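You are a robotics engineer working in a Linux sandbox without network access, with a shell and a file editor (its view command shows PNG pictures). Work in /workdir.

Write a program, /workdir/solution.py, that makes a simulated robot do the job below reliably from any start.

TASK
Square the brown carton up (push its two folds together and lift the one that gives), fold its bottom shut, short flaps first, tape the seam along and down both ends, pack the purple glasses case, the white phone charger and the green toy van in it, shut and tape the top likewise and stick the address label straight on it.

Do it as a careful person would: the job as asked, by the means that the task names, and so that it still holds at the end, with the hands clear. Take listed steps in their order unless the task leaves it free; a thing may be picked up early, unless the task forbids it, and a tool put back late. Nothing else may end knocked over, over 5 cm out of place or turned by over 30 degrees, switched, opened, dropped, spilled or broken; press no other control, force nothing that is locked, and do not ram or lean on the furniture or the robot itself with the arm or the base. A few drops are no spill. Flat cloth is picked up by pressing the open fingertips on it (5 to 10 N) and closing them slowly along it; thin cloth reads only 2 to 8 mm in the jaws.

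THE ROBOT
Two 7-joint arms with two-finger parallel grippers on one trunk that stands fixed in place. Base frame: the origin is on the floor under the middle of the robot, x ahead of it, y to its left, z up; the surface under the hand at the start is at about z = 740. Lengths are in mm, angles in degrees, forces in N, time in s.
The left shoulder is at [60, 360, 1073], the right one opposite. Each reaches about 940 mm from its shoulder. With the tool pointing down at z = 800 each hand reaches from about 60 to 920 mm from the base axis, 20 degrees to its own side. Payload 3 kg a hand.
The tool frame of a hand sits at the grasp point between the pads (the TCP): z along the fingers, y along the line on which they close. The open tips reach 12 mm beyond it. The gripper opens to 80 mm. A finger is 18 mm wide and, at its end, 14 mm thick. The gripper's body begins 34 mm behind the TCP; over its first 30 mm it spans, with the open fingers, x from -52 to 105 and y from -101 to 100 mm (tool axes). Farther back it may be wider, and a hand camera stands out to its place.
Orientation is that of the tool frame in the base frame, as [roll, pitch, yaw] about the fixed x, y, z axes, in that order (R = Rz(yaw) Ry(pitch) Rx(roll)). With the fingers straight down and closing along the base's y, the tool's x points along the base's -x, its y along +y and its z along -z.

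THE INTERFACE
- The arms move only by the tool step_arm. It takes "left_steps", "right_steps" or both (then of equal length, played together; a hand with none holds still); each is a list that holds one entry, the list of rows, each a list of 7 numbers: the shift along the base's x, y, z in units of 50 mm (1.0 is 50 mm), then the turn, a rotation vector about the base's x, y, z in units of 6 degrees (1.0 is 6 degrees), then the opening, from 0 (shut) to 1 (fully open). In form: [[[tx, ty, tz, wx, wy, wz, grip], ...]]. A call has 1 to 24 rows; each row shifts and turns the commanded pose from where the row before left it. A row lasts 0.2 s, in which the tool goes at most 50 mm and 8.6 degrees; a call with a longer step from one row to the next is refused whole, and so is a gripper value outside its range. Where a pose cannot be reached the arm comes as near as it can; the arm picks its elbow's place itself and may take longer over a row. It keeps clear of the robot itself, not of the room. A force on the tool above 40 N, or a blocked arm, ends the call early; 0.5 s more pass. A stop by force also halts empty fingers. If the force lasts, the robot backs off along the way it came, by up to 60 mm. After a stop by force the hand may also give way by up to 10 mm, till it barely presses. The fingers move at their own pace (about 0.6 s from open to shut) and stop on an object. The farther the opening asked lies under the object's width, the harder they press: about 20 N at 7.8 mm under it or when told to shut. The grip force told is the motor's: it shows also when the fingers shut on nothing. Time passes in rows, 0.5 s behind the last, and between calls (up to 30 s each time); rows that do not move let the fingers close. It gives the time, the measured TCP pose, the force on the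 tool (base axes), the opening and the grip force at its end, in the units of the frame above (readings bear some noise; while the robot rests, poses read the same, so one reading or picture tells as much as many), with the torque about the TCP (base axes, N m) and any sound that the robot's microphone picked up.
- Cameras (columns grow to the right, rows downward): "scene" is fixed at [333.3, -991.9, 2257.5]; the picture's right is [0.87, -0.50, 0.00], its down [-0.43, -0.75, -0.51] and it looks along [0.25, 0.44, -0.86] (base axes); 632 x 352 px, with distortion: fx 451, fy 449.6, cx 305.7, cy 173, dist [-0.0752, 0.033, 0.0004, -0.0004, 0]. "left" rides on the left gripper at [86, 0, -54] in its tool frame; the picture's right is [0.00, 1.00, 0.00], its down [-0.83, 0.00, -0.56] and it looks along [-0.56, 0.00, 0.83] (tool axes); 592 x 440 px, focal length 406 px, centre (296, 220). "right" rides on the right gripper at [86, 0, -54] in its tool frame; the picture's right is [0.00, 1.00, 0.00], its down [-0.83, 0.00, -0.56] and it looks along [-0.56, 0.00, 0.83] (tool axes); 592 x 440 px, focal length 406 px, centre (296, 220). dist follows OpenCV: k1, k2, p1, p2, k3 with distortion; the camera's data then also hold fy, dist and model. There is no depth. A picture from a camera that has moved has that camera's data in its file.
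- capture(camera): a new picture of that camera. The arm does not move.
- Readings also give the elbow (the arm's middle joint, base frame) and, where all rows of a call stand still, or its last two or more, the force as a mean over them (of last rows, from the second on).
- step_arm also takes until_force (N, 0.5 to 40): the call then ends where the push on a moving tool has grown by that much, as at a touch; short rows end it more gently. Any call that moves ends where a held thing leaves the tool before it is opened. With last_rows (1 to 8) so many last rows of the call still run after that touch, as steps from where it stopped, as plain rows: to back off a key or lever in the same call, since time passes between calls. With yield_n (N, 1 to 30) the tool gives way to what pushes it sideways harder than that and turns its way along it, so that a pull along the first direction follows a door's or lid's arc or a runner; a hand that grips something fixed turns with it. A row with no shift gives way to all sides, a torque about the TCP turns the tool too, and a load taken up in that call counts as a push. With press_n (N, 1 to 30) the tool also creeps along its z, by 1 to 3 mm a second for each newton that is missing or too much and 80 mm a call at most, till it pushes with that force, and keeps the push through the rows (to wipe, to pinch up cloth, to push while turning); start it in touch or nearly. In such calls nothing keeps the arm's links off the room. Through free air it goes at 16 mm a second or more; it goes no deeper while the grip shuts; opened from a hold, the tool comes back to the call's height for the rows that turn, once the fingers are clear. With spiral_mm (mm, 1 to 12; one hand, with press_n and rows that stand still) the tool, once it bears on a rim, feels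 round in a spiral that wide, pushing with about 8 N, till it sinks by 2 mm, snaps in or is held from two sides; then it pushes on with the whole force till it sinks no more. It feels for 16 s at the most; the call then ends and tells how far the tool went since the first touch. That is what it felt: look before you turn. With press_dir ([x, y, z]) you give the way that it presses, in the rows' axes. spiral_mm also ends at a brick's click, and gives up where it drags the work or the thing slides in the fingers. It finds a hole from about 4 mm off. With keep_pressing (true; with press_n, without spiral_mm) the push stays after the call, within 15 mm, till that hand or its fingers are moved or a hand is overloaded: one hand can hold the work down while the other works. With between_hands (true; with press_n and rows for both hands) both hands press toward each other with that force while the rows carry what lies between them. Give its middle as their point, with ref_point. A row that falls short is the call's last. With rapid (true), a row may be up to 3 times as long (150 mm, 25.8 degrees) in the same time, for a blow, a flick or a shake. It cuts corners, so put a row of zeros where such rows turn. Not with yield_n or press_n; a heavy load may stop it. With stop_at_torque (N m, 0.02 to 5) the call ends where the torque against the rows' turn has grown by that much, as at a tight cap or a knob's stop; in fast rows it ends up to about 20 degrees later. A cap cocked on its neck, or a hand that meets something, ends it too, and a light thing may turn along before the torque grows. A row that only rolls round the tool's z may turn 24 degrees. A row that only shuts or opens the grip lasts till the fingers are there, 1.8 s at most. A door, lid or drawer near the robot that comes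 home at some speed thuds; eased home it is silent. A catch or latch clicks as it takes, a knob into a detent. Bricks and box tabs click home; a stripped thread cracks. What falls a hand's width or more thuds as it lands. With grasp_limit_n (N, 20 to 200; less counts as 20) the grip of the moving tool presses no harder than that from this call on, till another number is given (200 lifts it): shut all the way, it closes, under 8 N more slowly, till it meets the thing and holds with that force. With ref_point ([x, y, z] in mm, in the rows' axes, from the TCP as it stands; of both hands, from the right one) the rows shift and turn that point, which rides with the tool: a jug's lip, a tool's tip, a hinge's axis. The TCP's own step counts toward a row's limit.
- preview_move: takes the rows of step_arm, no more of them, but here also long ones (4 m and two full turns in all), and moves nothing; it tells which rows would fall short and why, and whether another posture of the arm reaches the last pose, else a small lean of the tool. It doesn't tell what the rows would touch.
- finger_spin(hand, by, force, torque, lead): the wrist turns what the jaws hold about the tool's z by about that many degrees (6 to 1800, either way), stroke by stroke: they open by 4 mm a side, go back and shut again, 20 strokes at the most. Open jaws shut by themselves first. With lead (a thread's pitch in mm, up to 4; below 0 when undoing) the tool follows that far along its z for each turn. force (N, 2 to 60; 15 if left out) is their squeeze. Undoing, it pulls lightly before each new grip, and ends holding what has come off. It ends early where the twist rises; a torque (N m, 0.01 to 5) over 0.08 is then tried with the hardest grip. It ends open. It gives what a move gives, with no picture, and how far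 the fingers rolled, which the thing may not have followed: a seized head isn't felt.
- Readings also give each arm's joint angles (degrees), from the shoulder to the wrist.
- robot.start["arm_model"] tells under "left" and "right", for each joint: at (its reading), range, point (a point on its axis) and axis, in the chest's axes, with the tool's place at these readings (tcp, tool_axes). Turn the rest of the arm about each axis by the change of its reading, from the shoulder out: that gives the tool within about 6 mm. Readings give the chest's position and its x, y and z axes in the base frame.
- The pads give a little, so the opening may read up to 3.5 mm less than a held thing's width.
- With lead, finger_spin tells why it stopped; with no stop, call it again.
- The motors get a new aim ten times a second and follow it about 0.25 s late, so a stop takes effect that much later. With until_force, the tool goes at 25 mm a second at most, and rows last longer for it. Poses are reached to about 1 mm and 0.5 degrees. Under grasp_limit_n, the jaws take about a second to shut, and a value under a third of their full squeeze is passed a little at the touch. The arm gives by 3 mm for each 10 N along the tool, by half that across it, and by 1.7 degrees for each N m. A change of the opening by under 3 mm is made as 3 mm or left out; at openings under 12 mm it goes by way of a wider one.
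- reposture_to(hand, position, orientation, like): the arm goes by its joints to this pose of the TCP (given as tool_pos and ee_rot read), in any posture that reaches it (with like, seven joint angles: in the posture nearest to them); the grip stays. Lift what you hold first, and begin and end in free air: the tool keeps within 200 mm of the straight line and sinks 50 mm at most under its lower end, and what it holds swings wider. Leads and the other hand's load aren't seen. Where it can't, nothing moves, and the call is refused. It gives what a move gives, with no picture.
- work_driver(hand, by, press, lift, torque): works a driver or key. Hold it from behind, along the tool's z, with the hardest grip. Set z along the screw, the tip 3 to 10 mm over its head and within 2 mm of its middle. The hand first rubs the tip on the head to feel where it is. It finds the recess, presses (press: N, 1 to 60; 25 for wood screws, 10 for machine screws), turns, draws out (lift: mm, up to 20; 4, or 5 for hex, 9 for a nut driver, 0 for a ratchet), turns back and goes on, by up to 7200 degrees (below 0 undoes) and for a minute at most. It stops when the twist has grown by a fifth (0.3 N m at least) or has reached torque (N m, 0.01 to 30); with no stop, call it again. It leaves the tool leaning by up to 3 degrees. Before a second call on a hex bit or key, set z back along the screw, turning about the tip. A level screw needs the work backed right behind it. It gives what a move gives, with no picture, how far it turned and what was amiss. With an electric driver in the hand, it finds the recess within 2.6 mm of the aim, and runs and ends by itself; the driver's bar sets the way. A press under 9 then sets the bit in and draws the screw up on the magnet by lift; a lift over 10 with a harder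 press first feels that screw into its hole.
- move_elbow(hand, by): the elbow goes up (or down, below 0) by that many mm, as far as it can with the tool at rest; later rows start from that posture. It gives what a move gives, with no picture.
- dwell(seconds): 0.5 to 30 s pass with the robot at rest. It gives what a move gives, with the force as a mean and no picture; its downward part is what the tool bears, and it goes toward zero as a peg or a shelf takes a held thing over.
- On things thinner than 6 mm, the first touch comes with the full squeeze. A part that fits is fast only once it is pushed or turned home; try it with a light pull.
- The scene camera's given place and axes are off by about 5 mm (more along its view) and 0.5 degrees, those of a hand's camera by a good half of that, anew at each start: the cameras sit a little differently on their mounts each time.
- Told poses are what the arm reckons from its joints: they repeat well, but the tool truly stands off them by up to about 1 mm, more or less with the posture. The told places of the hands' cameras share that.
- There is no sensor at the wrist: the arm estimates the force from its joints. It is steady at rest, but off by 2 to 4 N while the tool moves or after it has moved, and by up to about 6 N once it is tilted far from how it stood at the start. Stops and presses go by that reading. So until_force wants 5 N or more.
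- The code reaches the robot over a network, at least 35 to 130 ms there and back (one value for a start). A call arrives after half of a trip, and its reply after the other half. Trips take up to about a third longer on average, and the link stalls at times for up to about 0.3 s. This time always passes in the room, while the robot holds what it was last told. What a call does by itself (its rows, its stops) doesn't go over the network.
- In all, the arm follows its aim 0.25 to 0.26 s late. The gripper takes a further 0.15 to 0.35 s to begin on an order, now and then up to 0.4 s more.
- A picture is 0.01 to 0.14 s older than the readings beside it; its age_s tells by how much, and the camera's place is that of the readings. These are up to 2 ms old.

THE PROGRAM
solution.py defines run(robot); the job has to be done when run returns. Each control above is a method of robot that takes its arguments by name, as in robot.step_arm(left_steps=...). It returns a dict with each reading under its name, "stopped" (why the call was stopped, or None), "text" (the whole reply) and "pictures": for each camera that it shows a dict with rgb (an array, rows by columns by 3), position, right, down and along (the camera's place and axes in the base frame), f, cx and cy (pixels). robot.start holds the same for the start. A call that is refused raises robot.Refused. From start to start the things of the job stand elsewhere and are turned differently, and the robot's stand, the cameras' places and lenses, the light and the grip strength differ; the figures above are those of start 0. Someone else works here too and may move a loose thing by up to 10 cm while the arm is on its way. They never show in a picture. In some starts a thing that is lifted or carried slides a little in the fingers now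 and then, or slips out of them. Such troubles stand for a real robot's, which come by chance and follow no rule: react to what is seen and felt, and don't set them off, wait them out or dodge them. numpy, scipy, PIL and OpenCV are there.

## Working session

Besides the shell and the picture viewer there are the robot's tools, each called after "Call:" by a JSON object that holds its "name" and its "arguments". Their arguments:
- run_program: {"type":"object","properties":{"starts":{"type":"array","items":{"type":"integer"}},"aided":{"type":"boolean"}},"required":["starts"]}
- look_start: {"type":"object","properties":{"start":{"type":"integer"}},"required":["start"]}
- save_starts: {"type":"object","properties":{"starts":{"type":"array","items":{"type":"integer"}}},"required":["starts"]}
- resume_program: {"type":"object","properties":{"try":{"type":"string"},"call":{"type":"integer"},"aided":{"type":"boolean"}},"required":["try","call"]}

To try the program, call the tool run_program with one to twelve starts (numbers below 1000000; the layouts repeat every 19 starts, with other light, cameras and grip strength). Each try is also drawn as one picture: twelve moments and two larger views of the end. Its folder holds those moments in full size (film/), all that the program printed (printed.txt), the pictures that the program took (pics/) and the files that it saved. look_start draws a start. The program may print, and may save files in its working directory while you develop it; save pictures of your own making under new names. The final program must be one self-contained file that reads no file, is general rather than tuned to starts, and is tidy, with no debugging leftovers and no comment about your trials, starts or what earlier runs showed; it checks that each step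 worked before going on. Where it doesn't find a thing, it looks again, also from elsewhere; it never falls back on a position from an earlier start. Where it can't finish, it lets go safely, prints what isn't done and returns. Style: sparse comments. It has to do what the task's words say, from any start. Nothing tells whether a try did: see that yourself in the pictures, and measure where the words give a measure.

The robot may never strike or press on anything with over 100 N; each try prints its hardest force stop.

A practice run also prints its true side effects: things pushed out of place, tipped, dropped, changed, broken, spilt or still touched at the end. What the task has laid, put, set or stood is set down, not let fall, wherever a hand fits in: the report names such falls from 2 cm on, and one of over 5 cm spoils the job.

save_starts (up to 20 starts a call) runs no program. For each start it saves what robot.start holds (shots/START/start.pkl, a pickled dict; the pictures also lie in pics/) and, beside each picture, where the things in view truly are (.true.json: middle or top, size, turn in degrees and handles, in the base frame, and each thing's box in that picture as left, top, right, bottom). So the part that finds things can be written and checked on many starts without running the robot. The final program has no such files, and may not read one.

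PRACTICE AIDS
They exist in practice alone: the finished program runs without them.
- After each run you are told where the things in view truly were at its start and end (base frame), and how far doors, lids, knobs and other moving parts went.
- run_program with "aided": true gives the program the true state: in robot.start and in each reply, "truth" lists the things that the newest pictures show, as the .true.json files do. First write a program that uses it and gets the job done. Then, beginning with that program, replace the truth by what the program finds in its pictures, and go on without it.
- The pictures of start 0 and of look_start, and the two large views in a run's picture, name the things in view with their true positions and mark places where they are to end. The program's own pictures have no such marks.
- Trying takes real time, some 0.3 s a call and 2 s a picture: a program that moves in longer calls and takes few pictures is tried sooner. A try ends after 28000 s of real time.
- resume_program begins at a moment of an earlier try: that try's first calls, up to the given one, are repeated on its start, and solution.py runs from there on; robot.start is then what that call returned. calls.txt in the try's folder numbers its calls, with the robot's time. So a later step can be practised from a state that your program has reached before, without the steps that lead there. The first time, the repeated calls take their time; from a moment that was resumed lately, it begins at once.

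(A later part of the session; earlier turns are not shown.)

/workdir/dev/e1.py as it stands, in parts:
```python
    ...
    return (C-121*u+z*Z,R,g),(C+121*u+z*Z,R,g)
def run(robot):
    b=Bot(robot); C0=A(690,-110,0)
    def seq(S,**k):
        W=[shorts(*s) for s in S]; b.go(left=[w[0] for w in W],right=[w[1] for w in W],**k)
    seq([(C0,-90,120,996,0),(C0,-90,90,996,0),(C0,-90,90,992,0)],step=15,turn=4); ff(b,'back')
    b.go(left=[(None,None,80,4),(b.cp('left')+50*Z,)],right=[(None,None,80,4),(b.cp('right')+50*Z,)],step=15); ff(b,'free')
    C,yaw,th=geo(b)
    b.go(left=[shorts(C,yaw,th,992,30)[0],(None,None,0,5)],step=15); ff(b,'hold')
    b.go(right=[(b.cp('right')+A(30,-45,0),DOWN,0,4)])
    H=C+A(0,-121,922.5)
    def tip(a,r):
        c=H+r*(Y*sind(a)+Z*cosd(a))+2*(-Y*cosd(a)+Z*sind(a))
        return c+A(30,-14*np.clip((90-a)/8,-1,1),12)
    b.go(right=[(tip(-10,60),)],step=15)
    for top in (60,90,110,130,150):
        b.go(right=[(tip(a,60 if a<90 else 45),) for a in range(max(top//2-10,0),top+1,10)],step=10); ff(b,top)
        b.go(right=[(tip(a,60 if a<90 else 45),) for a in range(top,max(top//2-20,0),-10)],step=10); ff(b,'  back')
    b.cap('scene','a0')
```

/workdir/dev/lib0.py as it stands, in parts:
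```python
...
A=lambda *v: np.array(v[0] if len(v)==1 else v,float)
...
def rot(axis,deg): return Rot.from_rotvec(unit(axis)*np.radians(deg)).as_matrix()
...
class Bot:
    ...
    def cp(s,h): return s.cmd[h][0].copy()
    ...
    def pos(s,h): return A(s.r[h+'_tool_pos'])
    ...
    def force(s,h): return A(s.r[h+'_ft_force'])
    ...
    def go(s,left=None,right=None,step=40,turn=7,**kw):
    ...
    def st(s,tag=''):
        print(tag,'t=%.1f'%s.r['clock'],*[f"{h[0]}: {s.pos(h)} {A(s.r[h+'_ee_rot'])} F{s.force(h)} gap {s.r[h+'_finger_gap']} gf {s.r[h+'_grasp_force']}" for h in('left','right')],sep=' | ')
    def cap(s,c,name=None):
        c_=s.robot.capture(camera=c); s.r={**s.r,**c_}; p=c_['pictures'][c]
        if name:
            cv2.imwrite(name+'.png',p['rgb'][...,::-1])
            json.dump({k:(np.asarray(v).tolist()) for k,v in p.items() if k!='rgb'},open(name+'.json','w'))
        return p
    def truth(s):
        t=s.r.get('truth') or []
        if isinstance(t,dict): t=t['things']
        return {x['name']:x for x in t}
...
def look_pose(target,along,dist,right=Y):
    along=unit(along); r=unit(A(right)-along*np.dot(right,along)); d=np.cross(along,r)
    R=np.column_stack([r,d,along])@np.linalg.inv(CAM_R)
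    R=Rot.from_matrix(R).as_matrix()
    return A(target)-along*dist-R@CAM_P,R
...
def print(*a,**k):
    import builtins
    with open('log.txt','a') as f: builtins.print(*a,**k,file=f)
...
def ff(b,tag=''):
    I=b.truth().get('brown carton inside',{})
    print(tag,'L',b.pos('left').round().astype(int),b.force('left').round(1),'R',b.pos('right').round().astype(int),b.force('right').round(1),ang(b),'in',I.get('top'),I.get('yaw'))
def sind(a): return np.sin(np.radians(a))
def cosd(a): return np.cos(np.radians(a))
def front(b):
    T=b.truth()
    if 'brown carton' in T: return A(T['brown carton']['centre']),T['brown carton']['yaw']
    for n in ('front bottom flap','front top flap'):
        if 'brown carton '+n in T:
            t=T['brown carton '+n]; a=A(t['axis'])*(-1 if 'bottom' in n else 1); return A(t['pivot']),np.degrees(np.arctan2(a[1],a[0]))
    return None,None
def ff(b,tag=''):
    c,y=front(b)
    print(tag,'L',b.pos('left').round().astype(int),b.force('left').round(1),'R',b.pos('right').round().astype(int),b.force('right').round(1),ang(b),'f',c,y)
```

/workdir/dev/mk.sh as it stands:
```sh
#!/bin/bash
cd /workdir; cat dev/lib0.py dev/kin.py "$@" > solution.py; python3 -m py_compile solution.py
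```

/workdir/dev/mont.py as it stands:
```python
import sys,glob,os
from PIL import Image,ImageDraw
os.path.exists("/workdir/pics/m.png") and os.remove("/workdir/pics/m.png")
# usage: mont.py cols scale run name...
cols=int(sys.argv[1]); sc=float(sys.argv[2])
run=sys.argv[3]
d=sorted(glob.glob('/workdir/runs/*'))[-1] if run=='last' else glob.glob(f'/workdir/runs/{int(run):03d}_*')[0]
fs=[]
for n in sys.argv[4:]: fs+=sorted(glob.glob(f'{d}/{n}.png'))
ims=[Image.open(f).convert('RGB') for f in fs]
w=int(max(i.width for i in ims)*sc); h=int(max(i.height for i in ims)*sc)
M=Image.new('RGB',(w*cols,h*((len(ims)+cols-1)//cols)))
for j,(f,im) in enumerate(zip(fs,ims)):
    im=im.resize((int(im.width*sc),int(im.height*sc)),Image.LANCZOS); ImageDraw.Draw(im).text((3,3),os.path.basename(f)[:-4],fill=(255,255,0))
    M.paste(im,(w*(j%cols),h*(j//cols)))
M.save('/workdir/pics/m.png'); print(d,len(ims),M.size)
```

Call:
{"name": "resume_program", "arguments": {"try": "019_start9", "call": 49, "aided": true}}

```text
start 9: the program ran to its end; ended at 154 s after 16 calls; force stops 0; side effects: post carton left bottom is still touched; picture: runs/020_start9/film.png
truly, at the start (base frame, mm): brown carton middle [735.0, -185.0, 742.0], turned -90.0 degrees; purple glasses case middle [675.0, 5.0, 758.0], turned 2.0 degrees; brown carton inside top [690.0, -185.0, 828.0], turned -90.0 degrees; white phone charger middle [598.0, 195.0, 754.0], turned 123.0 degrees; green toy van middle [699.0, 145.0, 759.0], turned -99.0 degrees; address label middle [875.0, 55.0, 815.0], turned -90.0 degrees; brown carton back bottom flap middle [641.0, -355.0, 752.0], turned to 0.0 degrees (shut 90.0, open 0.0); brown carton right bottom flap middle [645.0, -390.0, 745.0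], turned to -0.0 degrees (shut 90.0, open 0.0); brown carton back wall middle [735.0, -355.0, 752.0], turned to 178.0 degrees (shut 90.0, open 0.0); brown carton right wall middle [735.0, -391.0, 745.0], turned to 2.0 degrees (shut 90.0, open 0.0); brown carton front bottom flap middle [641.0, -185.0, 742.0], turned to 0.0 degrees (shut 90.0, open 0.0); brown carton left bottom flap middle [645.0, -150.0, 749.0], turned to 0.0 degrees (shut 90.0, open 0.0); brown carton back top flap middle [829.0, -355.0, 752.0], turned to 0.0 degrees (shut 90.0, open 0.0); brown carton right top flap middle [825.0, -390.0, 745.0], turned to -0.0 degrees (shut 90.0, open 0.0); red tape gun middle [749.0, -596.0, 769.0], turned 10.0 degrees; brown carton left wall middle [735.0, -150.0, 749.0], turned to 2.0 degrees (shut 90.0, open 0.0)
truly, at the end (base frame, mm): brown carton middle [612.0, -114.0, 877.0], turned -87.0 degrees; purple glasses case middle [660.0, 270.0, 758.0], turned 2.0 degrees; brown carton inside top [698.0, -110.0, 921.0], turned -87.0 degrees; white phone charger middle [598.0, 195.0, 754.0], turned 123.0 degrees; green toy van middle [699.0, 145.0, 759.0], turned -99.0 degrees; address label middle [875.0, 55.0, 815.0], turned -90.0 degrees; brown carton left bottom flap middle [693.0, 12.0, 967.0], turned to -0.4 degrees (shut 90.0, open 0.0); brown carton right bottom flap middle [702.0, -191.0, 936.0], turned to 73.3 degrees (shut 90.0, open 0.0); brown carton right wall middle [704.0, -232.0, 877.0], turned to 89.5 degrees (shut 90.0, open 0.0); brown carton back bottom flap middle [787.0, -107.0, 970.0], turned to -2.4 degrees (shut 90.0, open 0.0); brown carton left wall middle [693.0, 11.0, 877.0], turned to 89.5 degrees (shut 90.0, open 0.0); brown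 carton front bottom flap middle [611.0, -114.0, 971.0], turned to -1.5 degrees (shut 90.0, open 0.0); brown carton back wall middle [785.0, -107.0, 876.0], turned to 90.5 degrees (shut 90.0, open 0.0); brown carton right top flap middle [704.0, -231.0, 787.0], turned to 0.9 degrees (shut 90.0, open 0.0); brown carton left top flap middle [693.0, 12.0, 787.0], turned to -1.3 degrees (shut 90.0, open 0.0); brown carton back top flap middle [785.0, -107.0, 783.0], turned to -0.5 degrees (shut 90.0, open 0.0)
truly, parts that move: brown carton back bottom flap turns from 90 (shut) to 0 (open) degrees: 0 at the start, -3.4 to 0 on the way, -2.4 at the end; brown carton right bottom flap turns from 90 (shut) to 0 (open) degrees: -0 at the start, -0 to 138.5 on the way, 73.3 at the end; brown carton back wall turns from 90 (shut) to 0 (open) degrees: 178 at the start, 45 to 178 on the way, 90.5 at the end; brown carton right wall turns from 90 (shut) to 0 (open) degrees: 2 at the start, 2 to 135 on the way, 89.5 at the end; brown carton front bottom flap turns from 90 (shut) to 0 (open) degrees: 0 at the start, -6.9 to 0.2 on the way, -1.5 at the end; brown carton left bottom flap turns from 90 (shut) to 0 (open) degrees: 0 at the start, -0.4 to 2.6 on the way, -0.4 at the end; brown carton back top flap turns from 90 (shut) to 0 (open) degrees: 0 at the start, -0.9 to 1.4 on the way, -0.5 at the end; brown carton right top flap turns from 90 (shut) to 0 (open) degrees: -0 at the start, -0 to 1.2 on the way, 0.9 at the end
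```

```bash
cd /workdir; dev/lg; cat $(ls -d runs/* | tail -1)/calls.txt | tail -3; python3 dev/mont.py 2 1 last 'a*'
```

```text
back L [692  13 993] [0.8 1.5 1.4] R [ 690 -230  993] [ 1.1 -0.9  4.3] bbf=-2 W=91.7 f [ 605. -110.  877.] -90.0
free L [ 693   12 1043] [-1.1  0.8 -0.2] R [ 689 -231 1041] [0.1 0.8 1.5] bbf=-2 W=91.7 f [ 605. -111.  876.] -91.0
hold L [696  13 993] [-1.8 -0.3 -0.8] R [ 689 -231 1041] [0.1 0.8 1.6] bbf=-2 W=91.1 f [ 608. -113.  876.] -89.0
60 L [697  14 993] [-1.8  3.1  1.4] R [ 721 -194  967] [ 1.  -2.5  6.5] bbf=-2 rbf=57 W=90.1 f [ 611. -109.  876.] -88.0
  back L [696  13 993] [-1.2 -0.6 -0.1] R [ 721 -225  991] [ 1.2 -0.9  1.5] bbf=-2 rbf=27 W=90.2 f [ 610. -113.  877.] -88.0
90 L [697  15 993] [-2.8  6.5 -0.1] R [ 722 -183  945] [ 3.3 -9.1  9.6] bbf=-2 fbf=-2 rbf=82 W=89.5 f [ 612. -110.  876.] -87.0
  back L [697  12 992] [-1.8 -1.4 -0.4] R [ 720 -216  987] [2.4 0.  1.2] bbf=-2 rbf=42 W=90.1 f [ 611. -113.  877.] -88.0
110 L [696  16 992] [-5.7  7.  -0.5] R [ 723 -176  928] [  6.2 -10.3   7.7] bbf=-2 fbf=-3 rbf=105 W=89.4 f [ 612. -110.  876.] -87.0
  back L [696  12 993] [-0.7 -0.5  0.6] R [ 720 -206  981] [ 1.3 -1.1  0.6] bbf=-2 rbf=55 W=90.0 f [ 611. -114.  877.] -88.0
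130 L [697  14 993] [-0.2  1.6 -0.5] R [ 721 -176  912] [ 1.9 -2.1  6.9] bbf=-2 fbf=-4 ftf=2 rbf=123 W=89.9 f [ 611. -111.  876.] -88.0
  back L [697  12 992] [-0.8 -0.1 -0.5] R [ 721 -199  974] [0.9 0.  0.2] bbf=-2 rbf=64 W=88.1 f [ 615. -113.  877.] -86.0
150 L [696  13 993] [-1.5  1.3  0.4] R [ 721 -185  902] [2.6 1.9 9.5] bbf=-2 fbf=-7 ftf=2 rbf=138 W=89.0 f [ 612. -112.  877.] -87.0
  back L [696  12 992] [-0.1  0.4  1. ] R [ 720 -192  966] [1.  1.1 2.4] bbf=-2 rbf=73 W=89.5 f [ 612. -114.  877.] -87.0
63 150.8 s step_arm
64 154.2 s step_arm
65 154.4 s capture
/workdir/runs/020_start9 1 (1264, 352)
```

```bash
cd /workdir; python3 - <<'E'
s=open('/workdir/dev/e1.py').read()
s=s[:s.index('def run')]+'''def run(robot):
    b=Bot(robot)
    H=A(702,-231,922.5)
    def tip(a,r,s=1):
        c=H+r*(Y*sind(a)+Z*cosd(a))+s*2*(-Y*cosd(a)+Z*sind(a))
        return c+A(20,-s*14*np.clip((90-a)/8,-1,1),12)
    def arc(a0,a1,r,s=1): b.go(right=[(tip(a,r,s),) for a in np.linspace(a0,a1,8)],step=12)
    arc(70,130,48); ff(b,'130'); b.r=robot.dwell(seconds=20); ff(b,'dw'); arc(130,60,48); ff(b,'back'); b.r=robot.dwell(seconds=20); ff(b,'dw')
    arc(70,150,45); ff(b,150)
    for y in (-192,-200,-208,-214):
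        b.go(right=[((722,y,896),)],step=3); ff(b,y)
    b.go(right=[((722,-170,896),),((722,-170,970),)],step=8); ff(b,'back')
    b.go(right=[((722,-120,970),),((722,-120,905),),((722,-150,905),)],step=12); ff(b,'hook')
    b.cap('scene','a0')
'''
open('/workdir/dev/e1.py','w').write(s)
E
dev/mk.sh dev/e1.py
```

```text
(no output)
```

Call:
{"name": "resume_program", "arguments": {"try": "020_start9", "call": 65, "aided": true}}

```text
start 9: the program ran to its end; ended at 213 s after 12 calls; force stops 1, the hardest at 41 N; side effects: post carton left bottom is still touched; post carton front bottom is still touched; picture: runs/021_start9/film.png
truly, at the start (base frame, mm): brown carton middle [735.0, -185.0, 742.0], turned -90.0 degrees; purple glasses case middle [675.0, 5.0, 758.0], turned 2.0 degrees; brown carton inside top [690.0, -185.0, 828.0], turned -90.0 degrees; white phone charger middle [598.0, 195.0, 754.0], turned 123.0 degrees; green toy van middle [699.0, 145.0, 759.0], turned -99.0 degrees; address label middle [875.0, 55.0, 815.0], turned -90.0 degrees; brown carton back bottom flap middle [641.0, -355.0, 752.0], turned to 0.0 degrees (shut 90.0, open 0.0); brown carton right bottom flap middle [645.0, -390.0, 745.0], turned to -0.0 degrees (shut 90.0, open 0.0); brown carton back wall middle [735.0, -355.0, 752.0], turned to 178.0 degrees (shut 90.0, open 0.0); brown carton right wall middle [735.0, -391.0, 745.0], turned to 2.0 degrees (shut 90.0, open 0.0); brown carton front bottom flap middle [641.0, -185.0, 742.0], turned to 0.0 degrees (shut 90.0, open 0.0); brown carton left bottom flap middle [645.0, -150.0, 749.0], turned to 0.0 degrees (shut 90.0, open 0.0); brown carton back top flap middle [829.0, -355.0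, 752.0], turned to 0.0 degrees (shut 90.0, open 0.0); brown carton right top flap middle [825.0, -390.0, 745.0], turned to -0.0 degrees (shut 90.0, open 0.0); red tape gun middle [749.0, -596.0, 769.0], turned 10.0 degrees; brown carton left wall middle [735.0, -150.0, 749.0], turned to 2.0 degrees (shut 90.0, open 0.0)
truly, at the end (base frame, mm): brown carton middle [624.0, -108.0, 884.0], turned -86.0 degrees; purple glasses case middle [660.0, 270.0, 758.0], turned 2.0 degrees; brown carton inside top [709.0, -105.0, 933.0], turned -86.0 degrees; white phone charger middle [598.0, 195.0, 754.0], turned 123.0 degrees; green toy van middle [699.0, 145.0, 759.0], turned -99.0 degrees; address label middle [875.0, 55.0, 815.0], turned -90.0 degrees; brown carton left bottom flap middle [699.0, 17.0, 985.0], turned to -8.3 degrees (shut 90.0, open 0.0); brown carton right bottom flap middle [716.0, -186.0, 929.0], turned to 92.3 degrees (shut 90.0, open 0.0); brown carton right wall middle [719.0, -227.0, 881.0], turned to 87.9 degrees (shut 90.0, open 0.0); brown carton back bottom flap middle [796.0, -108.0, 986.0], turned to -2.4 degrees (shut 90.0, open 0.0); brown carton back wall middle [798.0, -103.0, 892.0], turned to 92.1 degrees (shut 90.0, open 0.0); brown carton left wall middle [703.0, 16.0, 895.0], turned to 87.9 degrees (shut 90.0, open 0.0); brown carton front bottom flap middle [619.0, -114.0, 978.0], turned to -1.5 degrees (shut 90.0, open 0.0); brown carton right top flap middle [723.0, -221.0, 792.0], turned to 0.9 degrees (shut 90.0, open 0.0); brown carton back top flap middle [802.0, -97.0, 799.0], turned to 0.1 degrees (shut 90.0, open 0.0); brown carton front top flap middle [629.0, -102.0, 791.0], turned to 0.9 degrees (shut 90.0, open 0.0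)
truly, parts that move: brown carton back bottom flap turns from 90 (shut) to 0 (open) degrees: 0 at the start, -2.4 to 0 on the way, -2.4 at the end; brown carton right bottom flap turns from 90 (shut) to 0 (open) degrees: -0 at the start, -0 to 161.4 on the way, 92.3 at the end; brown carton back wall turns from 90 (shut) to 0 (open) degrees: 178 at the start, 45 to 178 on the way, 92.1 at the end; brown carton right wall turns from 90 (shut) to 0 (open) degrees: 2 at the start, 2 to 135 on the way, 87.9 at the end; brown carton front bottom flap turns from 90 (shut) to 0 (open) degrees: 0 at the start, -6.9 to 0.1 on the way, -1.5 at the end; brown carton left bottom flap turns from 90 (shut) to 0 (open) degrees: 0 at the start, -8.3 to 2.6 on the way, -8.3 at the end; brown carton back top flap turns from 90 (shut) to 0 (open) degrees: 0 at the start, -0.6 to 1.4 on the way, 0.1 at the end; brown carton right top flap turns from 90 (shut) to 0 (open) degrees: -0 at the start, -0 to 0.9 on the way, 0.9 at the end
```

```bash
cd /workdir; dev/lg; cat $(ls -d runs/* | tail -1)/calls.txt | tail -3; python3 dev/mont.py 2 1.5 last 'a*'
```

```text
130 L [697  13 993] [-0.7  2.8  0. ] R [ 723 -179  907] [ 2.5 -1.3  4.9] bbf=-2 fbf=-3 rbf=130 W=89.8 f [ 611. -111.  877.] -88.0
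dw L [697  13 993] [-0.6  2.6 -0.6] R [ 723 -179  907] [ 2.4 -1.6  4.7] bbf=-2 fbf=-3 rbf=130 W=89.8 f [ 611. -111.  877.] -88.0
back L [697  12 992] [-1.3 -1.5  0.1] R [ 722 -204  960] [ 0.6 -0.8  1.5] bbf=-2 rbf=74 W=90.0 f [ 611. -114.  877.] -88.0
dw L [697  12 992] [-1.3 -1.5  0.2] R [ 722 -204  960] [ 0.9 -0.9  1.4] bbf=-2 rbf=74 W=90.0 f [ 611. -114.  877.] -88.0
150 L [696  12 994] [-0.1  0.3  1.7] R [ 723 -191  900] [1.8 1.6 7.9] bbf=-2 fbf=-2 rbf=147 W=90.0 f [ 610. -112.  877.] -88.0
-192 L [696  13 993] [-0.1  0.2  1. ] R [ 723 -191  899] [1.2 0.8 6.5] bbf=-2 fbf=-2 rbf=147 W=90.0 f [ 610. -112.  877.] -88.0
-200 L [696  11 992] [-0.7 -3.5 -1.5] R [ 722 -197  897] [1.4 3.4 3.3] bbf=-2 fbf=-2 rbf=151 W=90.1 f [ 610. -116.  877.] -88.0
-208 L [696  10 992] [-0.7 -5.4 -1.8] R [ 722 -205  895] [0.7 4.  2.1] bbf=-2 fbf=-2 lbf=-2 rbf=158 W=90.2 f [ 609. -119.  877.] -88.0
-214 L [696   9 992] [-0.5 -7.8 -2.5] R [ 722 -210  896] [-0.3  7.3  2.2] bbf=-2 fbf=-2 lbf=-2 rbf=161 W=89.9 f [ 609. -120.  878.] -88.0
back L [ 700   12 1012] [-7.4  4.  27.8] R [ 721 -178  954] [  6.5  -4.9 -29.4] bbf=-2 lbf=-6 rbf=93 W=90.3 f [ 618. -118.  892.] -89.0
   stopped: stopped in row 4 (right hand): the force on the tool passed its limit at 41 N (the readings are from after the
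hook L [ 700   16 1011] [ 0.4 -0.8 -1. ] R [ 724 -166  953] [ 0.6 -1.3 -0.6] bbf=-2 lbf=-8 rbf=92 W=88.4 f [ 622. -112.  885.] -87.0
75 211.9 s step_arm
76 213.2 s step_arm
77 213.3 s capture
/workdir/runs/021_start9 1 (1896, 528)
```

View /workdir/pics/m.png

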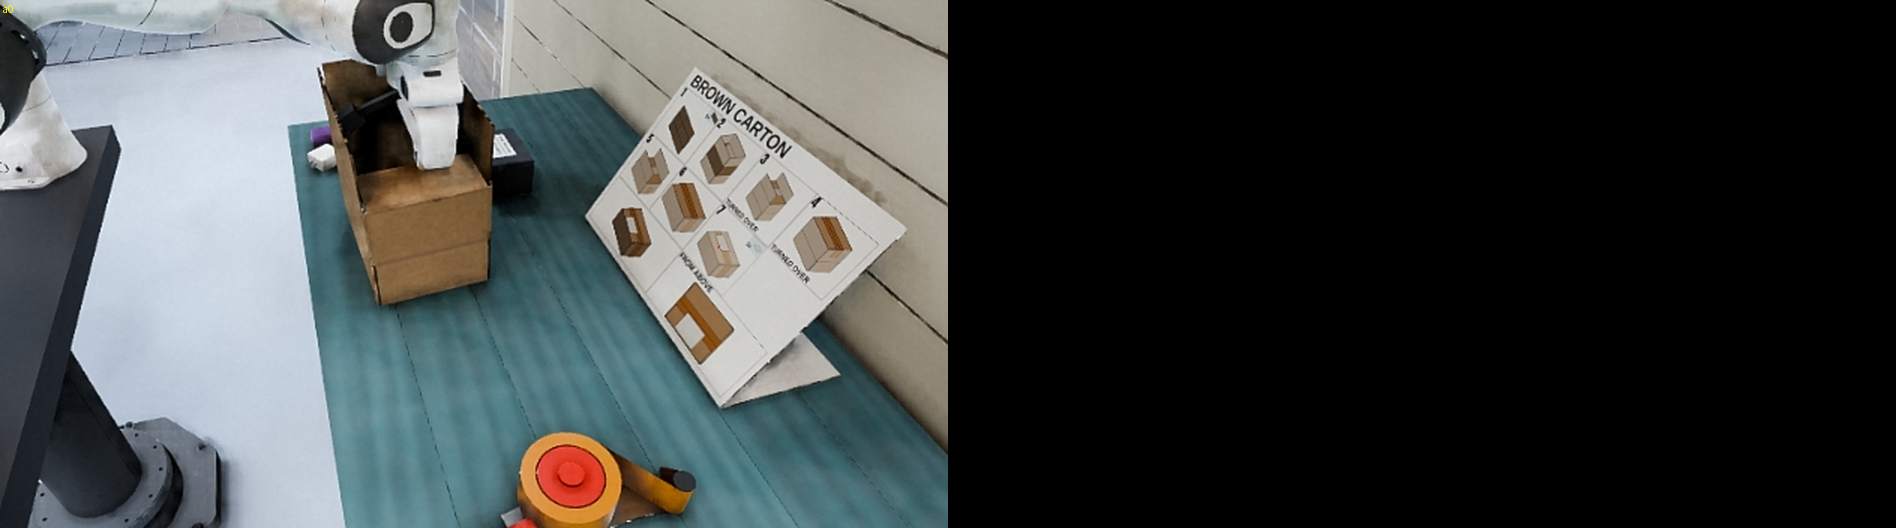

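```bash
cd /workdir
cat > dev/e2.py <<'E'
def run(robot):
    b=Bot(robot)
    G=rot(Z,10); O=A(749,-596,769)
    gp=A(-40,-18,0); RT=np.diag([-1.,1,-1])
    b.go(right=[(O+G@gp+110*Z,G@RT,50),(O+G@gp,)],step=25); b.cap('right','b0')
    b.go(right=[(None,None,0,6)]); b.st('grip'); b.cap('right','b1')
    b.go(right=[(b.cp('right')+100*Z,),(None,None,None,3)],step=15); b.st('lift'); print(b.r['right_wrist_torque'],b.truth().get('red tape gun')); b.cap('right','b2')
    def pose(c,a):
        Gn=np.column_stack([A(cosd(a),0,-sind(a)),A(sind(a),0,cosd(a)),-Y])
        return A(c)+Gn@(gp-A(141.5,-52,0)),Gn@RT
    b.go(right=[((700,-500,1000),),pose((820,-330,850),45),(None,None,None,3)],left=[((600,100,1000),),look_pose((770,-330,790),(.1,-1,-.45),330,right=-X),(None,None,None,3)]); b.st('up'); print(b.r['right_wrist_torque'],b.truth().get('red tape gun'),b.r['right_joint angles'])
    b.cap('left','a0'); b.cap('right','b3')
    for z in (775,768,765,762,759,756,752,748):
        b.go(right=[pose((820,-330,z),45),(None,None,None,2)],step=15); print(z,b.pos('right'),b.force('right'),b.r['right_wrist_torque'],b.r['right_finger_gap'],b.r['right_grasp_force'])
    b.cap('left','a1'); b.cap('right','b4'); b.cap('scene','c0')
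E
dev/mk.sh dev/e2.py
```

```text
(no output)
```

Call:
{"name": "run_program", "arguments": {"starts": [9], "aided": true}}

```text
start 9: the program ran to its end; ended at 27 s after 20 calls; force stops 0; side effects: post gun is still touched; picture: runs/022_start9/film.png
truly, at the start (base frame, mm): brown carton middle [735.0, -185.0, 742.0], turned -90.0 degrees; purple glasses case middle [675.0, 5.0, 758.0], turned 2.0 degrees; brown carton inside top [690.0, -185.0, 828.0], turned -90.0 degrees; white phone charger middle [598.0, 195.0, 754.0], turned 123.0 degrees; green toy van middle [699.0, 145.0, 759.0], turned -99.0 degrees; address label middle [875.0, 55.0, 815.0], turned -90.0 degrees; brown carton back bottom flap middle [641.0, -355.0, 752.0], turned to 0.0 degrees (shut 90.0, open 0.0); brown carton right bottom flap middle [645.0, -390.0, 745.0], turned to -0.0 degrees (shut 90.0, open 0.0); brown carton back wall middle [735.0, -355.0, 752.0], turned to 178.0 degrees (shut 90.0, open 0.0); brown carton right wall middle [735.0, -391.0, 745.0], turned to 2.0 degrees (shut 90.0, open 0.0); brown carton front bottom flap middle [641.0, -185.0, 742.0], turned to 0.0 degrees (shut 90.0, open 0.0); brown carton left bottom flap middle [645.0, -150.0, 749.0], turned to 0.0 degrees (shut 90.0, open 0.0); brown carton back top flap middle [829.0, -355.0, 752.0], turned to 0.0 degrees (shut 90.0, open 0.0); brown carton right top flap middle [825.0, -390.0, 745.0], turned to -0.0 degrees (shut 90.0, open 0.0); red tape gun middle [749.0, -596.0, 769.0], turned 10.0 degrees; brown carton left wall middle [735.0, -150.0, 749.0], turned to 2.0 degrees (shut 90.0, open 0.0)
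truly, at the end (base frame, mm): purple glasses case middle [675.0, 5.0, 758.0], turned 2.0 degrees; brown carton inside top [690.0, -188.0, 833.0], turned -90.0 degrees; white phone charger middle [598.0, 195.0, 754.0], turned 123.0 degrees; address label middle [875.0, 55.0, 815.0], turned -90.0 degrees; red tape gun middle [757.0, -331.0, 893.0], turned 0.0 degrees; brown carton left wall middle [735.0, -151.0, 754.0], turned to 2.0 degrees (shut 90.0, open 0.0); brown carton left top flap middle [825.0, -151.0, 754.0], turned to 0.0 degrees (shut 90.0, open 0.0); brown carton left bottom flap middle [645.0, -151.0, 754.0], turned to 0.0 degrees (shut 90.0, open 0.0); brown carton back wall middle [735.0, -356.0, 750.0], turned to 178.0 degrees (shut 90.0, open 0.0); brown carton front top flap middle [829.0, -185.0, 746.0], turned to -0.0 degrees (shut 90.0, open 0.0); brown carton back bottom flap middle [641.0, -356.0, 750.0], turned to 0.0 degrees (shut 90.0, open 0.0); brown carton front bottom flap middle [641.0, -185.0, 746.0], turned to -0.0 degrees (shut 90.0, open 0.0); brown carton right bottom flap middle [645.0, -390.0, 742.0], turned to -0.0 degrees (shut 90.0, open 0.0); brown carton back top flap middle [829.0, -356.0, 750.0], turned to 0.4 degrees (shut 90.0, open 0.0); brown carton right top flap middle [825.0, -390.0, 742.0], turned to -0.0 degrees (shut 90.0, open 0.0); label feeder middle [901.0, 55.0, 777.0], turned -90.0 degrees
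truly, parts that move: brown carton back bottom flap turns from 90 (shut) to 0 (open) degrees: 0 at the start, 0 to 0 on the way, 0 at the end; brown carton right bottom flap turns from 90 (shut) to 0 (open) degrees: -0 at the start, -0 to -0 on the way, -0 at the end; brown carton back wall turns from 90 (shut) to 0 (open) degrees: 178 at the start, 178 to 178 on the way, 178 at the end; brown carton right wall turns from 90 (shut) to 0 (open) degrees: 2 at the start, 2 to 2 on the way, 2 at the end; brown carton front bottom flap turns from 90 (shut) to 0 (open) degrees: 0 at the start, 0 to 0 on the way, -0 at the end; brown carton left bottom flap turns from 90 (shut) to 0 (open) degrees: 0 at the start, 0 to 0 on the way, 0 at the end; brown carton back top flap turns from 90 (shut) to 0 (open) degrees: 0 at the start, 0 to 0.4 on the way, 0.4 at the end; brown carton right top flap turns from 90 (shut) to 0 (open) degrees: -0 at the start, -0 to -0 on the way, -0 at the end
```

```bash
cd /workdir; dev/lg | sed 's/l: .* | r:/r:/'; cat $(ls -d runs/* | tail -1)/calls.txt | tail -2; python3 dev/mont.py 3 .75 last 'a*' 'b[0-4]' 'c*'
```

```text
grip | t=6.6 | r: [ 713.1 -620.6  768.6] [-179.9   -0.1 -170.1] F[ 0.2 -0.1  0.9] gap 22.1 gf 33.1
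lift | t=9.4 | r: [ 713.7 -620.5  868.5] [-179.9   -0.1 -170.1] F[ 0.8 -0.2 -3.8] gap 22.1 gf 33.4
[0.02, 0.47, -0.08] {'name': 'red tape gun', 'centre': [749.0, -597.0, 869.0], 'size': [307.0, 125.0, 58.0], 'yaw': 10.0, 'tilt': 0, 'foot_top_z': [840.0, 898.0], 'handles': [[660.0, -630.0, 869.0]]}
   note: ['the left wrist leant on something, up to 27 N']
   stopped: stopped in row 24 (left hand): the arm was blocked; the commanded pose is now the measured one
up | t=15.2 | r: [ 715.7 -332.4 1001.2] [  90.5  -44.7 -180. ] F[ 4.1  0.5 -6.8] gap 22.1 gf 33.3
[-0.19, 0.69, 0.16] {'name': 'red tape gun', 'centre': [756.0, -333.0, 986.0], 'size': [307.0, 125.0, 58.0], 'yaw': 0.0, 'tilt': 90, 'foot_top_z': [833.0, 1138.0], 'handles': [[677.0, -333.0, 1039.0]]} [-28.4, 43.3, 15.3, 89.0, 70.5, 96.2, 3.9]
   note: ['the left wrist leant on something, up to 6 N']
775 [ 715.2 -330.3  927. ] [ 3.4  0.5 -4.4] [-0.28, 0.49, 0.16] 22.1 33.4
768 [ 715.  -330.4  919.6] [ 3.9  0.5 -3.7] [-0.44, 0.6, 0.36] 22.1 33.5
765 [ 715.1 -330.3  917.1] [ 4.   0.9 -3.3] [-0.62, 0.64, 0.3] 22.1 32.9
762 [ 715.4 -330.1  914.8] [ 3.5  0.7 -0.4] [-0.4, 0.16, 0.23] 21.9 32.2
759 [ 715.3 -330.2  913.2] [3.2 0.4 3.2] [-0.26, -0.11, 0.25] 21.9 32.3
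756 [ 715.9 -330.3  912. ] [2.9 1.1 6.2] [-0.37, -0.29, 0.25] 21.9 32.9
752 [ 715.9 -330.2  908.8] [2.6 0.2 8.9] [-0.18, -0.68, 0.15] 22.1 32.9
748 [ 715.8 -330.2  904.8] [ 2.  -0.2  7.9] [-0.25, -0.72, 0.22] 22.6 32.9
19 26.4 s capture
20 26.6 s capture
/workdir/runs/022_start9 8 (1422, 990)
```

View /workdir/pics/m.png

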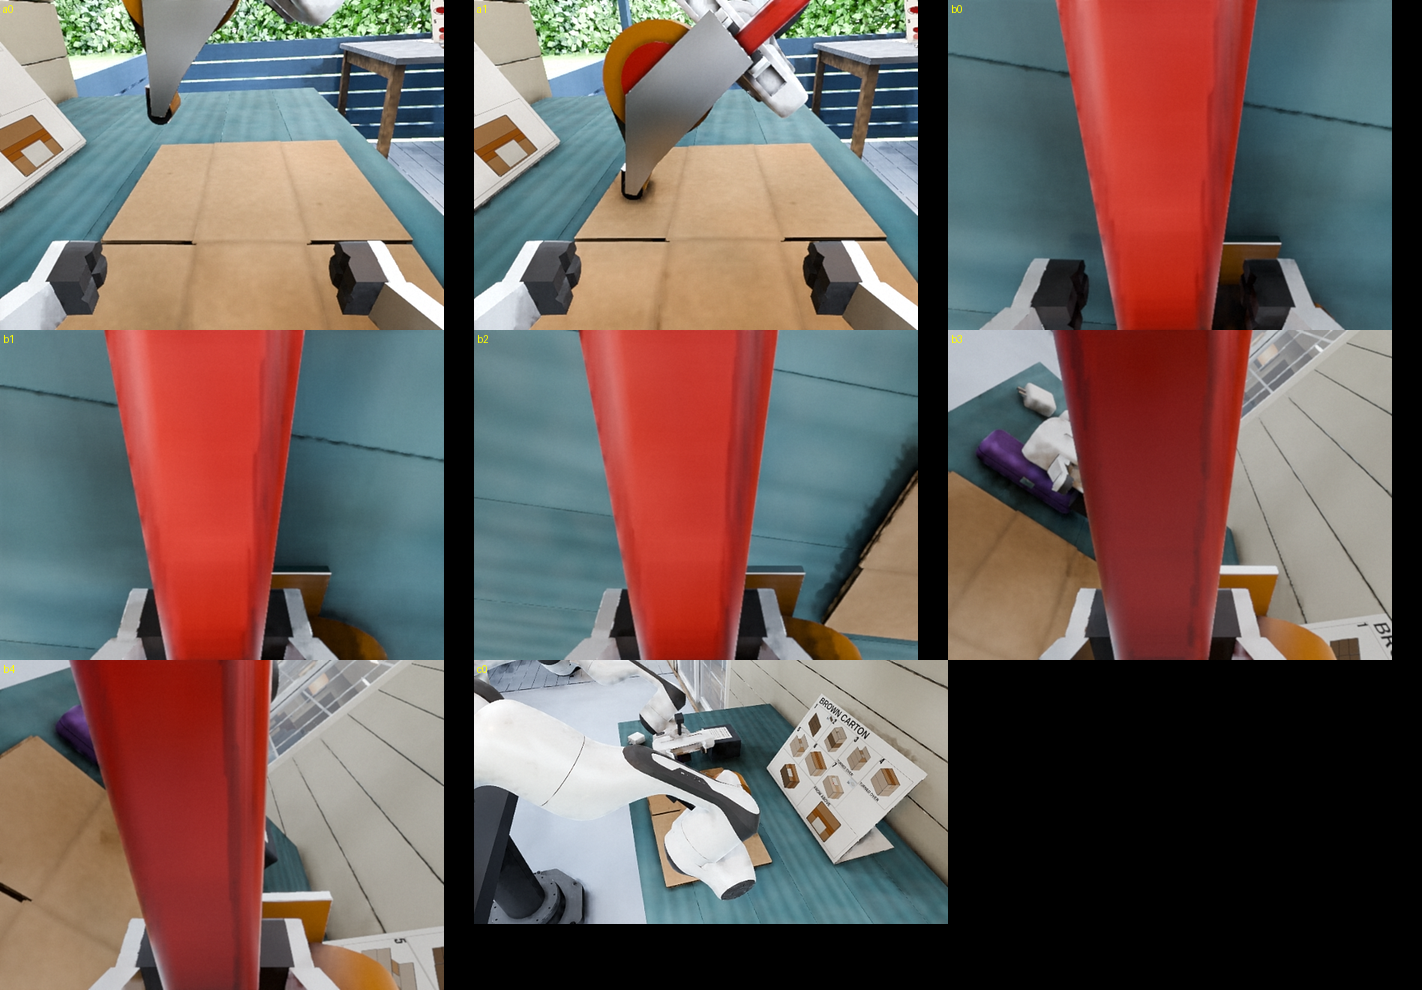

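```bash
cd /workdir; cat > dev/e2.py <<'E'
def run(robot):
    b=Bot(robot)
    gp=A(-40,-18,0); RT=np.diag([-1.,1,-1])
    def pose(c,a):
        Gn=np.column_stack([A(cosd(a),0,-sind(a)),A(sind(a),0,cosd(a)),-Y])
        return A(c)+Gn@(gp-A(141.5,-52,0)),Gn@RT
    def rep(t): print(t,b.pos('right'),b.force('right'),b.r['right_wrist_torque'],b.r['right_finger_gap'],front(b)[0],[n for n in b.truth() if 'tape' in n])
    b.go(left=[(b.cp('left')+100*Z,),look_pose((770,-330,780),(.3,-1,-.9),260,right=-X)])
    b.go(right=[pose((820,-330,758),45),(None,None,None,2)]); rep(0); b.cap('left','a0')
    for x in (800,770,720):
        b.go(right=[pose((x,-330,758),45)],step=6); rep(x)
    b.cap('left','a1')
    for z in (790,820):
        b.go(right=[pose((720,-330,z),45)],step=6); rep(z)
    b.cap('left','a2')
    for a in (60,75,90):
        b.go(right=[pose((720,-330,820),a)],step=10,turn=3); rep(a); b.cap('left','a%d'%a)
    b.go(right=[pose((720,-330,850),90)],step=6); rep('up'); b.cap('left','a99')
    print([t for n,t in b.truth().items() if 'tape' in n])
E
dev/mk.sh dev/e2.py
```

```text
(no output)
```

Call:
{"name": "resume_program", "arguments": {"try": "022_start9", "call": 14, "aided": true}}

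```text
start 9: the program ran to its end; ended at 43 s after 18 calls; force stops 0; side effects: post gun is still touched; picture: runs/023_start9/film.png
truly, at the start (base frame, mm): brown carton middle [735.0, -185.0, 742.0], turned -90.0 degrees; purple glasses case middle [675.0, 5.0, 758.0], turned 2.0 degrees; brown carton inside top [690.0, -185.0, 828.0], turned -90.0 degrees; white phone charger middle [598.0, 195.0, 754.0], turned 123.0 degrees; green toy van middle [699.0, 145.0, 759.0], turned -99.0 degrees; address label middle [875.0, 55.0, 815.0], turned -90.0 degrees; brown carton back bottom flap middle [641.0, -355.0, 752.0], turned to 0.0 degrees (shut 90.0, open 0.0); brown carton right bottom flap middle [645.0, -390.0, 745.0], turned to -0.0 degrees (shut 90.0, open 0.0); brown carton back wall middle [735.0, -355.0, 752.0], turned to 178.0 degrees (shut 90.0, open 0.0); brown carton right wall middle [735.0, -391.0, 745.0], turned to 2.0 degrees (shut 90.0, open 0.0); brown carton front bottom flap middle [641.0, -185.0, 742.0], turned to 0.0 degrees (shut 90.0, open 0.0); brown carton left bottom flap middle [645.0, -150.0, 749.0], turned to 0.0 degrees (shut 90.0, open 0.0); brown carton back top flap middle [829.0, -355.0, 752.0], turned to 0.0 degrees (shut 90.0, open 0.0); brown carton right top flap middle [825.0, -390.0, 745.0], turned to -0.0 degrees (shut 90.0, open 0.0); red tape gun middle [749.0, -596.0, 769.0], turned 10.0 degrees; brown carton left wall middle [735.0, -150.0, 749.0], turned to 2.0 degrees (shut 90.0, open 0.0)
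truly, at the end (base frame, mm): purple glasses case middle [675.0, 5.0, 758.0], turned 2.0 degrees; brown carton inside top [690.0, -185.0, 828.0], turned -90.0 degrees; white phone charger middle [598.0, 195.0, 754.0], turned 123.0 degrees; address label middle [875.0, 55.0, 815.0], turned -90.0 degrees; red tape gun middle [770.0, -331.0, 989.0], turned -180.0 degrees; brown carton left wall middle [735.0, -150.0, 749.0], turned to 2.0 degrees (shut 90.0, open 0.0); brown carton left bottom flap middle [645.0, -150.0, 749.0], turned to 0.0 degrees (shut 90.0, open 0.0); brown carton left top flap middle [825.0, -150.0, 749.0], turned to 0.0 degrees (shut 90.0, open 0.0); brown carton front bottom flap middle [641.0, -185.0, 742.0], turned to 0.0 degrees (shut 90.0, open 0.0); brown carton front top flap middle [829.0, -185.0, 742.0], turned to -0.0 degrees (shut 90.0, open 0.0); brown carton back wall middle [735.0, -355.0, 752.0], turned to 178.0 degrees (shut 90.0, open 0.0); brown carton back bottom flap middle [641.0, -355.0, 752.0], turned to 0.0 degrees (shut 90.0, open 0.0); brown carton back top flap middle [829.0, -355.0, 751.0], turned to 0.3 degrees (shut 90.0, open 0.0); brown carton right wall middle [735.0, -391.0, 745.0], turned to 2.0 degrees (shut 90.0, open 0.0); brown carton right bottom flap middle [645.0, -390.0, 745.0], turned to 0.0 degrees (shut 90.0, open 0.0); brown carton right top flap middle [825.0, -390.0, 745.0], turned to 0.0 degrees (shut 90.0, open 0.0)
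truly, parts that move: brown carton back bottom flap turns from 90 (shut) to 0 (open) degrees: 0 at the start, 0 to 0 on the way, 0 at the end; brown carton right bottom flap turns from 90 (shut) to 0 (open) degrees: -0 at the start, -0 to -0 on the way, 0 at the end; brown carton back wall turns from 90 (shut) to 0 (open) degrees: 178 at the start, 178 to 178 on the way, 178 at the end; brown carton right wall turns from 90 (shut) to 0 (open) degrees: 2 at the start, 2 to 2 on the way, 2 at the end; brown carton front bottom flap turns from 90 (shut) to 0 (open) degrees: 0 at the start, 0 to 0 on the way, 0 at the end; brown carton left bottom flap turns from 90 (shut) to 0 (open) degrees: 0 at the start, 0 to 0 on the way, 0 at the end; brown carton back top flap turns from 90 (shut) to 0 (open) degrees: 0 at the start, 0 to 0.4 on the way, 0.3 at the end; brown carton right top flap turns from 90 (shut) to 0 (open) degrees: -0 at the start, -0 to -0 on the way, 0 at the end
```

```bash
cd /workdir; dev/lg | sed 's/l: .* | r:/r:/'; cat $(ls -d runs/* | tail -1)/calls.txt | tail -2; python3 dev/mont.py 3 .75 last 'a[1-9]*'
```

```text
0 [ 716.4 -329.3  912.5] [2.7 0.2 8.7] [-0.3, -0.63, -0.04] 22.1 [ 735. -185.  746.] ['red tape gun']
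800 [ 696.2 -329.9  911.1] [4.5 0.  4.1] [-0.01, -0.73, 0.2] 22.2 [ 684. -185.  746.] ['red tape gun']
770 [ 666.9 -329.5  910.8] [4.5 0.9 5.5] [-0.12, -0.59, 0.16] 22.2 [ 684. -185.  746.] ['red tape gun']
720 [ 616.4 -330.1  910.6] [ 5.4 -0.5  5.7] [-0.11, -0.75, 0.2] 22.2 [ 684. -185.  746.] ['red tape gun']
790 [ 615.  -329.9  939.3] [ 4.6 -0.1 -4.3] [-0.24, 0.58, 0.11] 22.1 [ 684. -185.  742.] ['red tape gun']
820 [ 615.5 -329.7  970.2] [ 5.  -0.1 -4.8] [-0.31, 0.58, 0.18] 22.1 [ 684. -185.  742.] ['red tape gun']
60 [ 658.  -329.9  992.2] [ 3.4 -0.3 -4.4] [-0.05, 0.64, 0.19] 22.1 [ 684. -185.  742.] ['red tape gun']
75 [ 706.4 -329.9 1001.7] [ 3.5  0.2 -4.6] [-0.42, 0.51, 0.13] 22.1 [ 684. -185.  742.] ['red tape gun']
90 [ 753.5 -329.8  999.7] [ 3.8  1.2 -5.7] [-0.22, 0.29, 0.04] 22.1 [ 684. -185.  742.] ['red tape gun']
up [ 753.2 -330.  1028.9] [ 3.9  0.7 -5.5] [-0.08, 0.45, 0.28] 22.1 [ 684. -185.  742.] ['red tape gun']
[{'name': 'red tape gun', 'centre': [770.0, -331.0, 989.0], 'size': [307.0, 125.0, 58.0], 'yaw': -180.0, 'tilt': 90, 'foot_top_z': [834.0, 1144.0], 'handles': [[755.0, -331.0, 1083.0]]}]
31 42.5 s step_arm
32 42.6 s capture
/workdir/runs/023_start9 6 (1332, 660)
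```

View /workdir/pics/m.png

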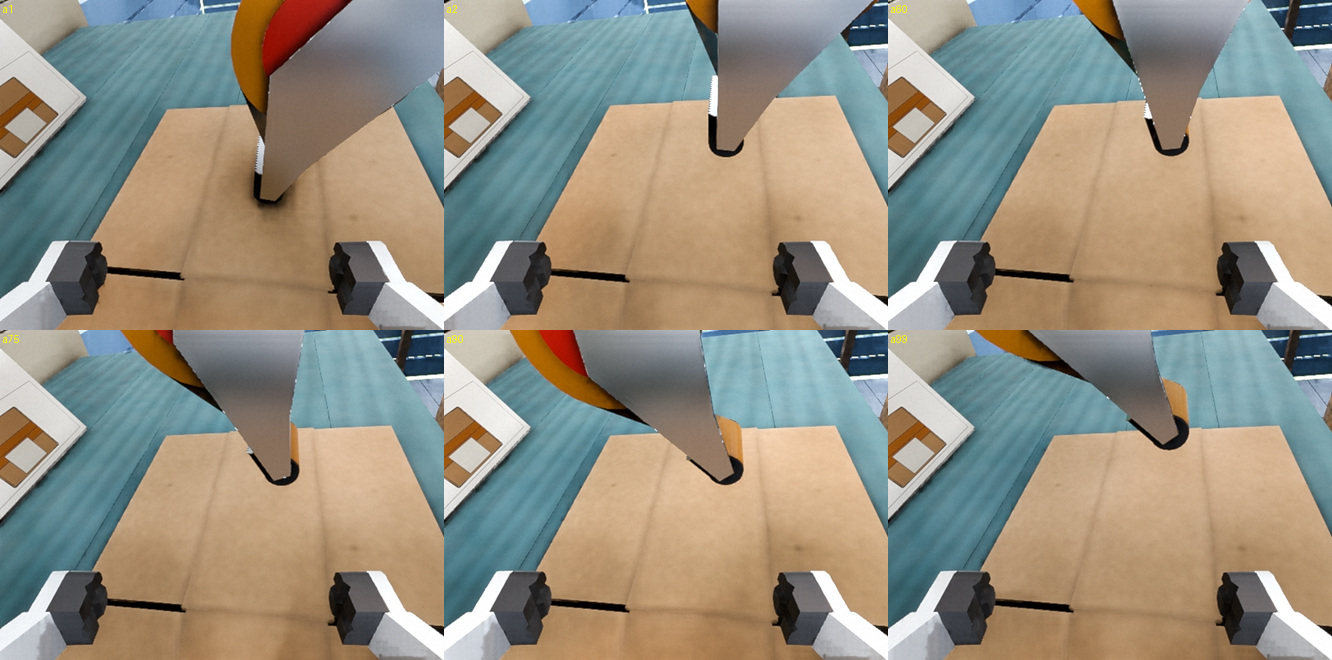

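```bash
cd /workdir; python3 dev/mont.py 2 1.2 last a0 a2; python3 - <<'E'
from PIL import Image
a=Image.open('/workdir/pics/m.png'); f=Image.open('/workdir/runs/023_start9/film.png'); print(f.size)
f=f.crop((0,600,1280,1000)); M=Image.new('RGB',(a.width,a.height+400)); M.paste(a,(0,0)); M.paste(f,(0,a.height)); M.save('/workdir/pics/m.png')
E
```

```text
/workdir/runs/023_start9 2 (1420, 528)
(1280, 1000)
```

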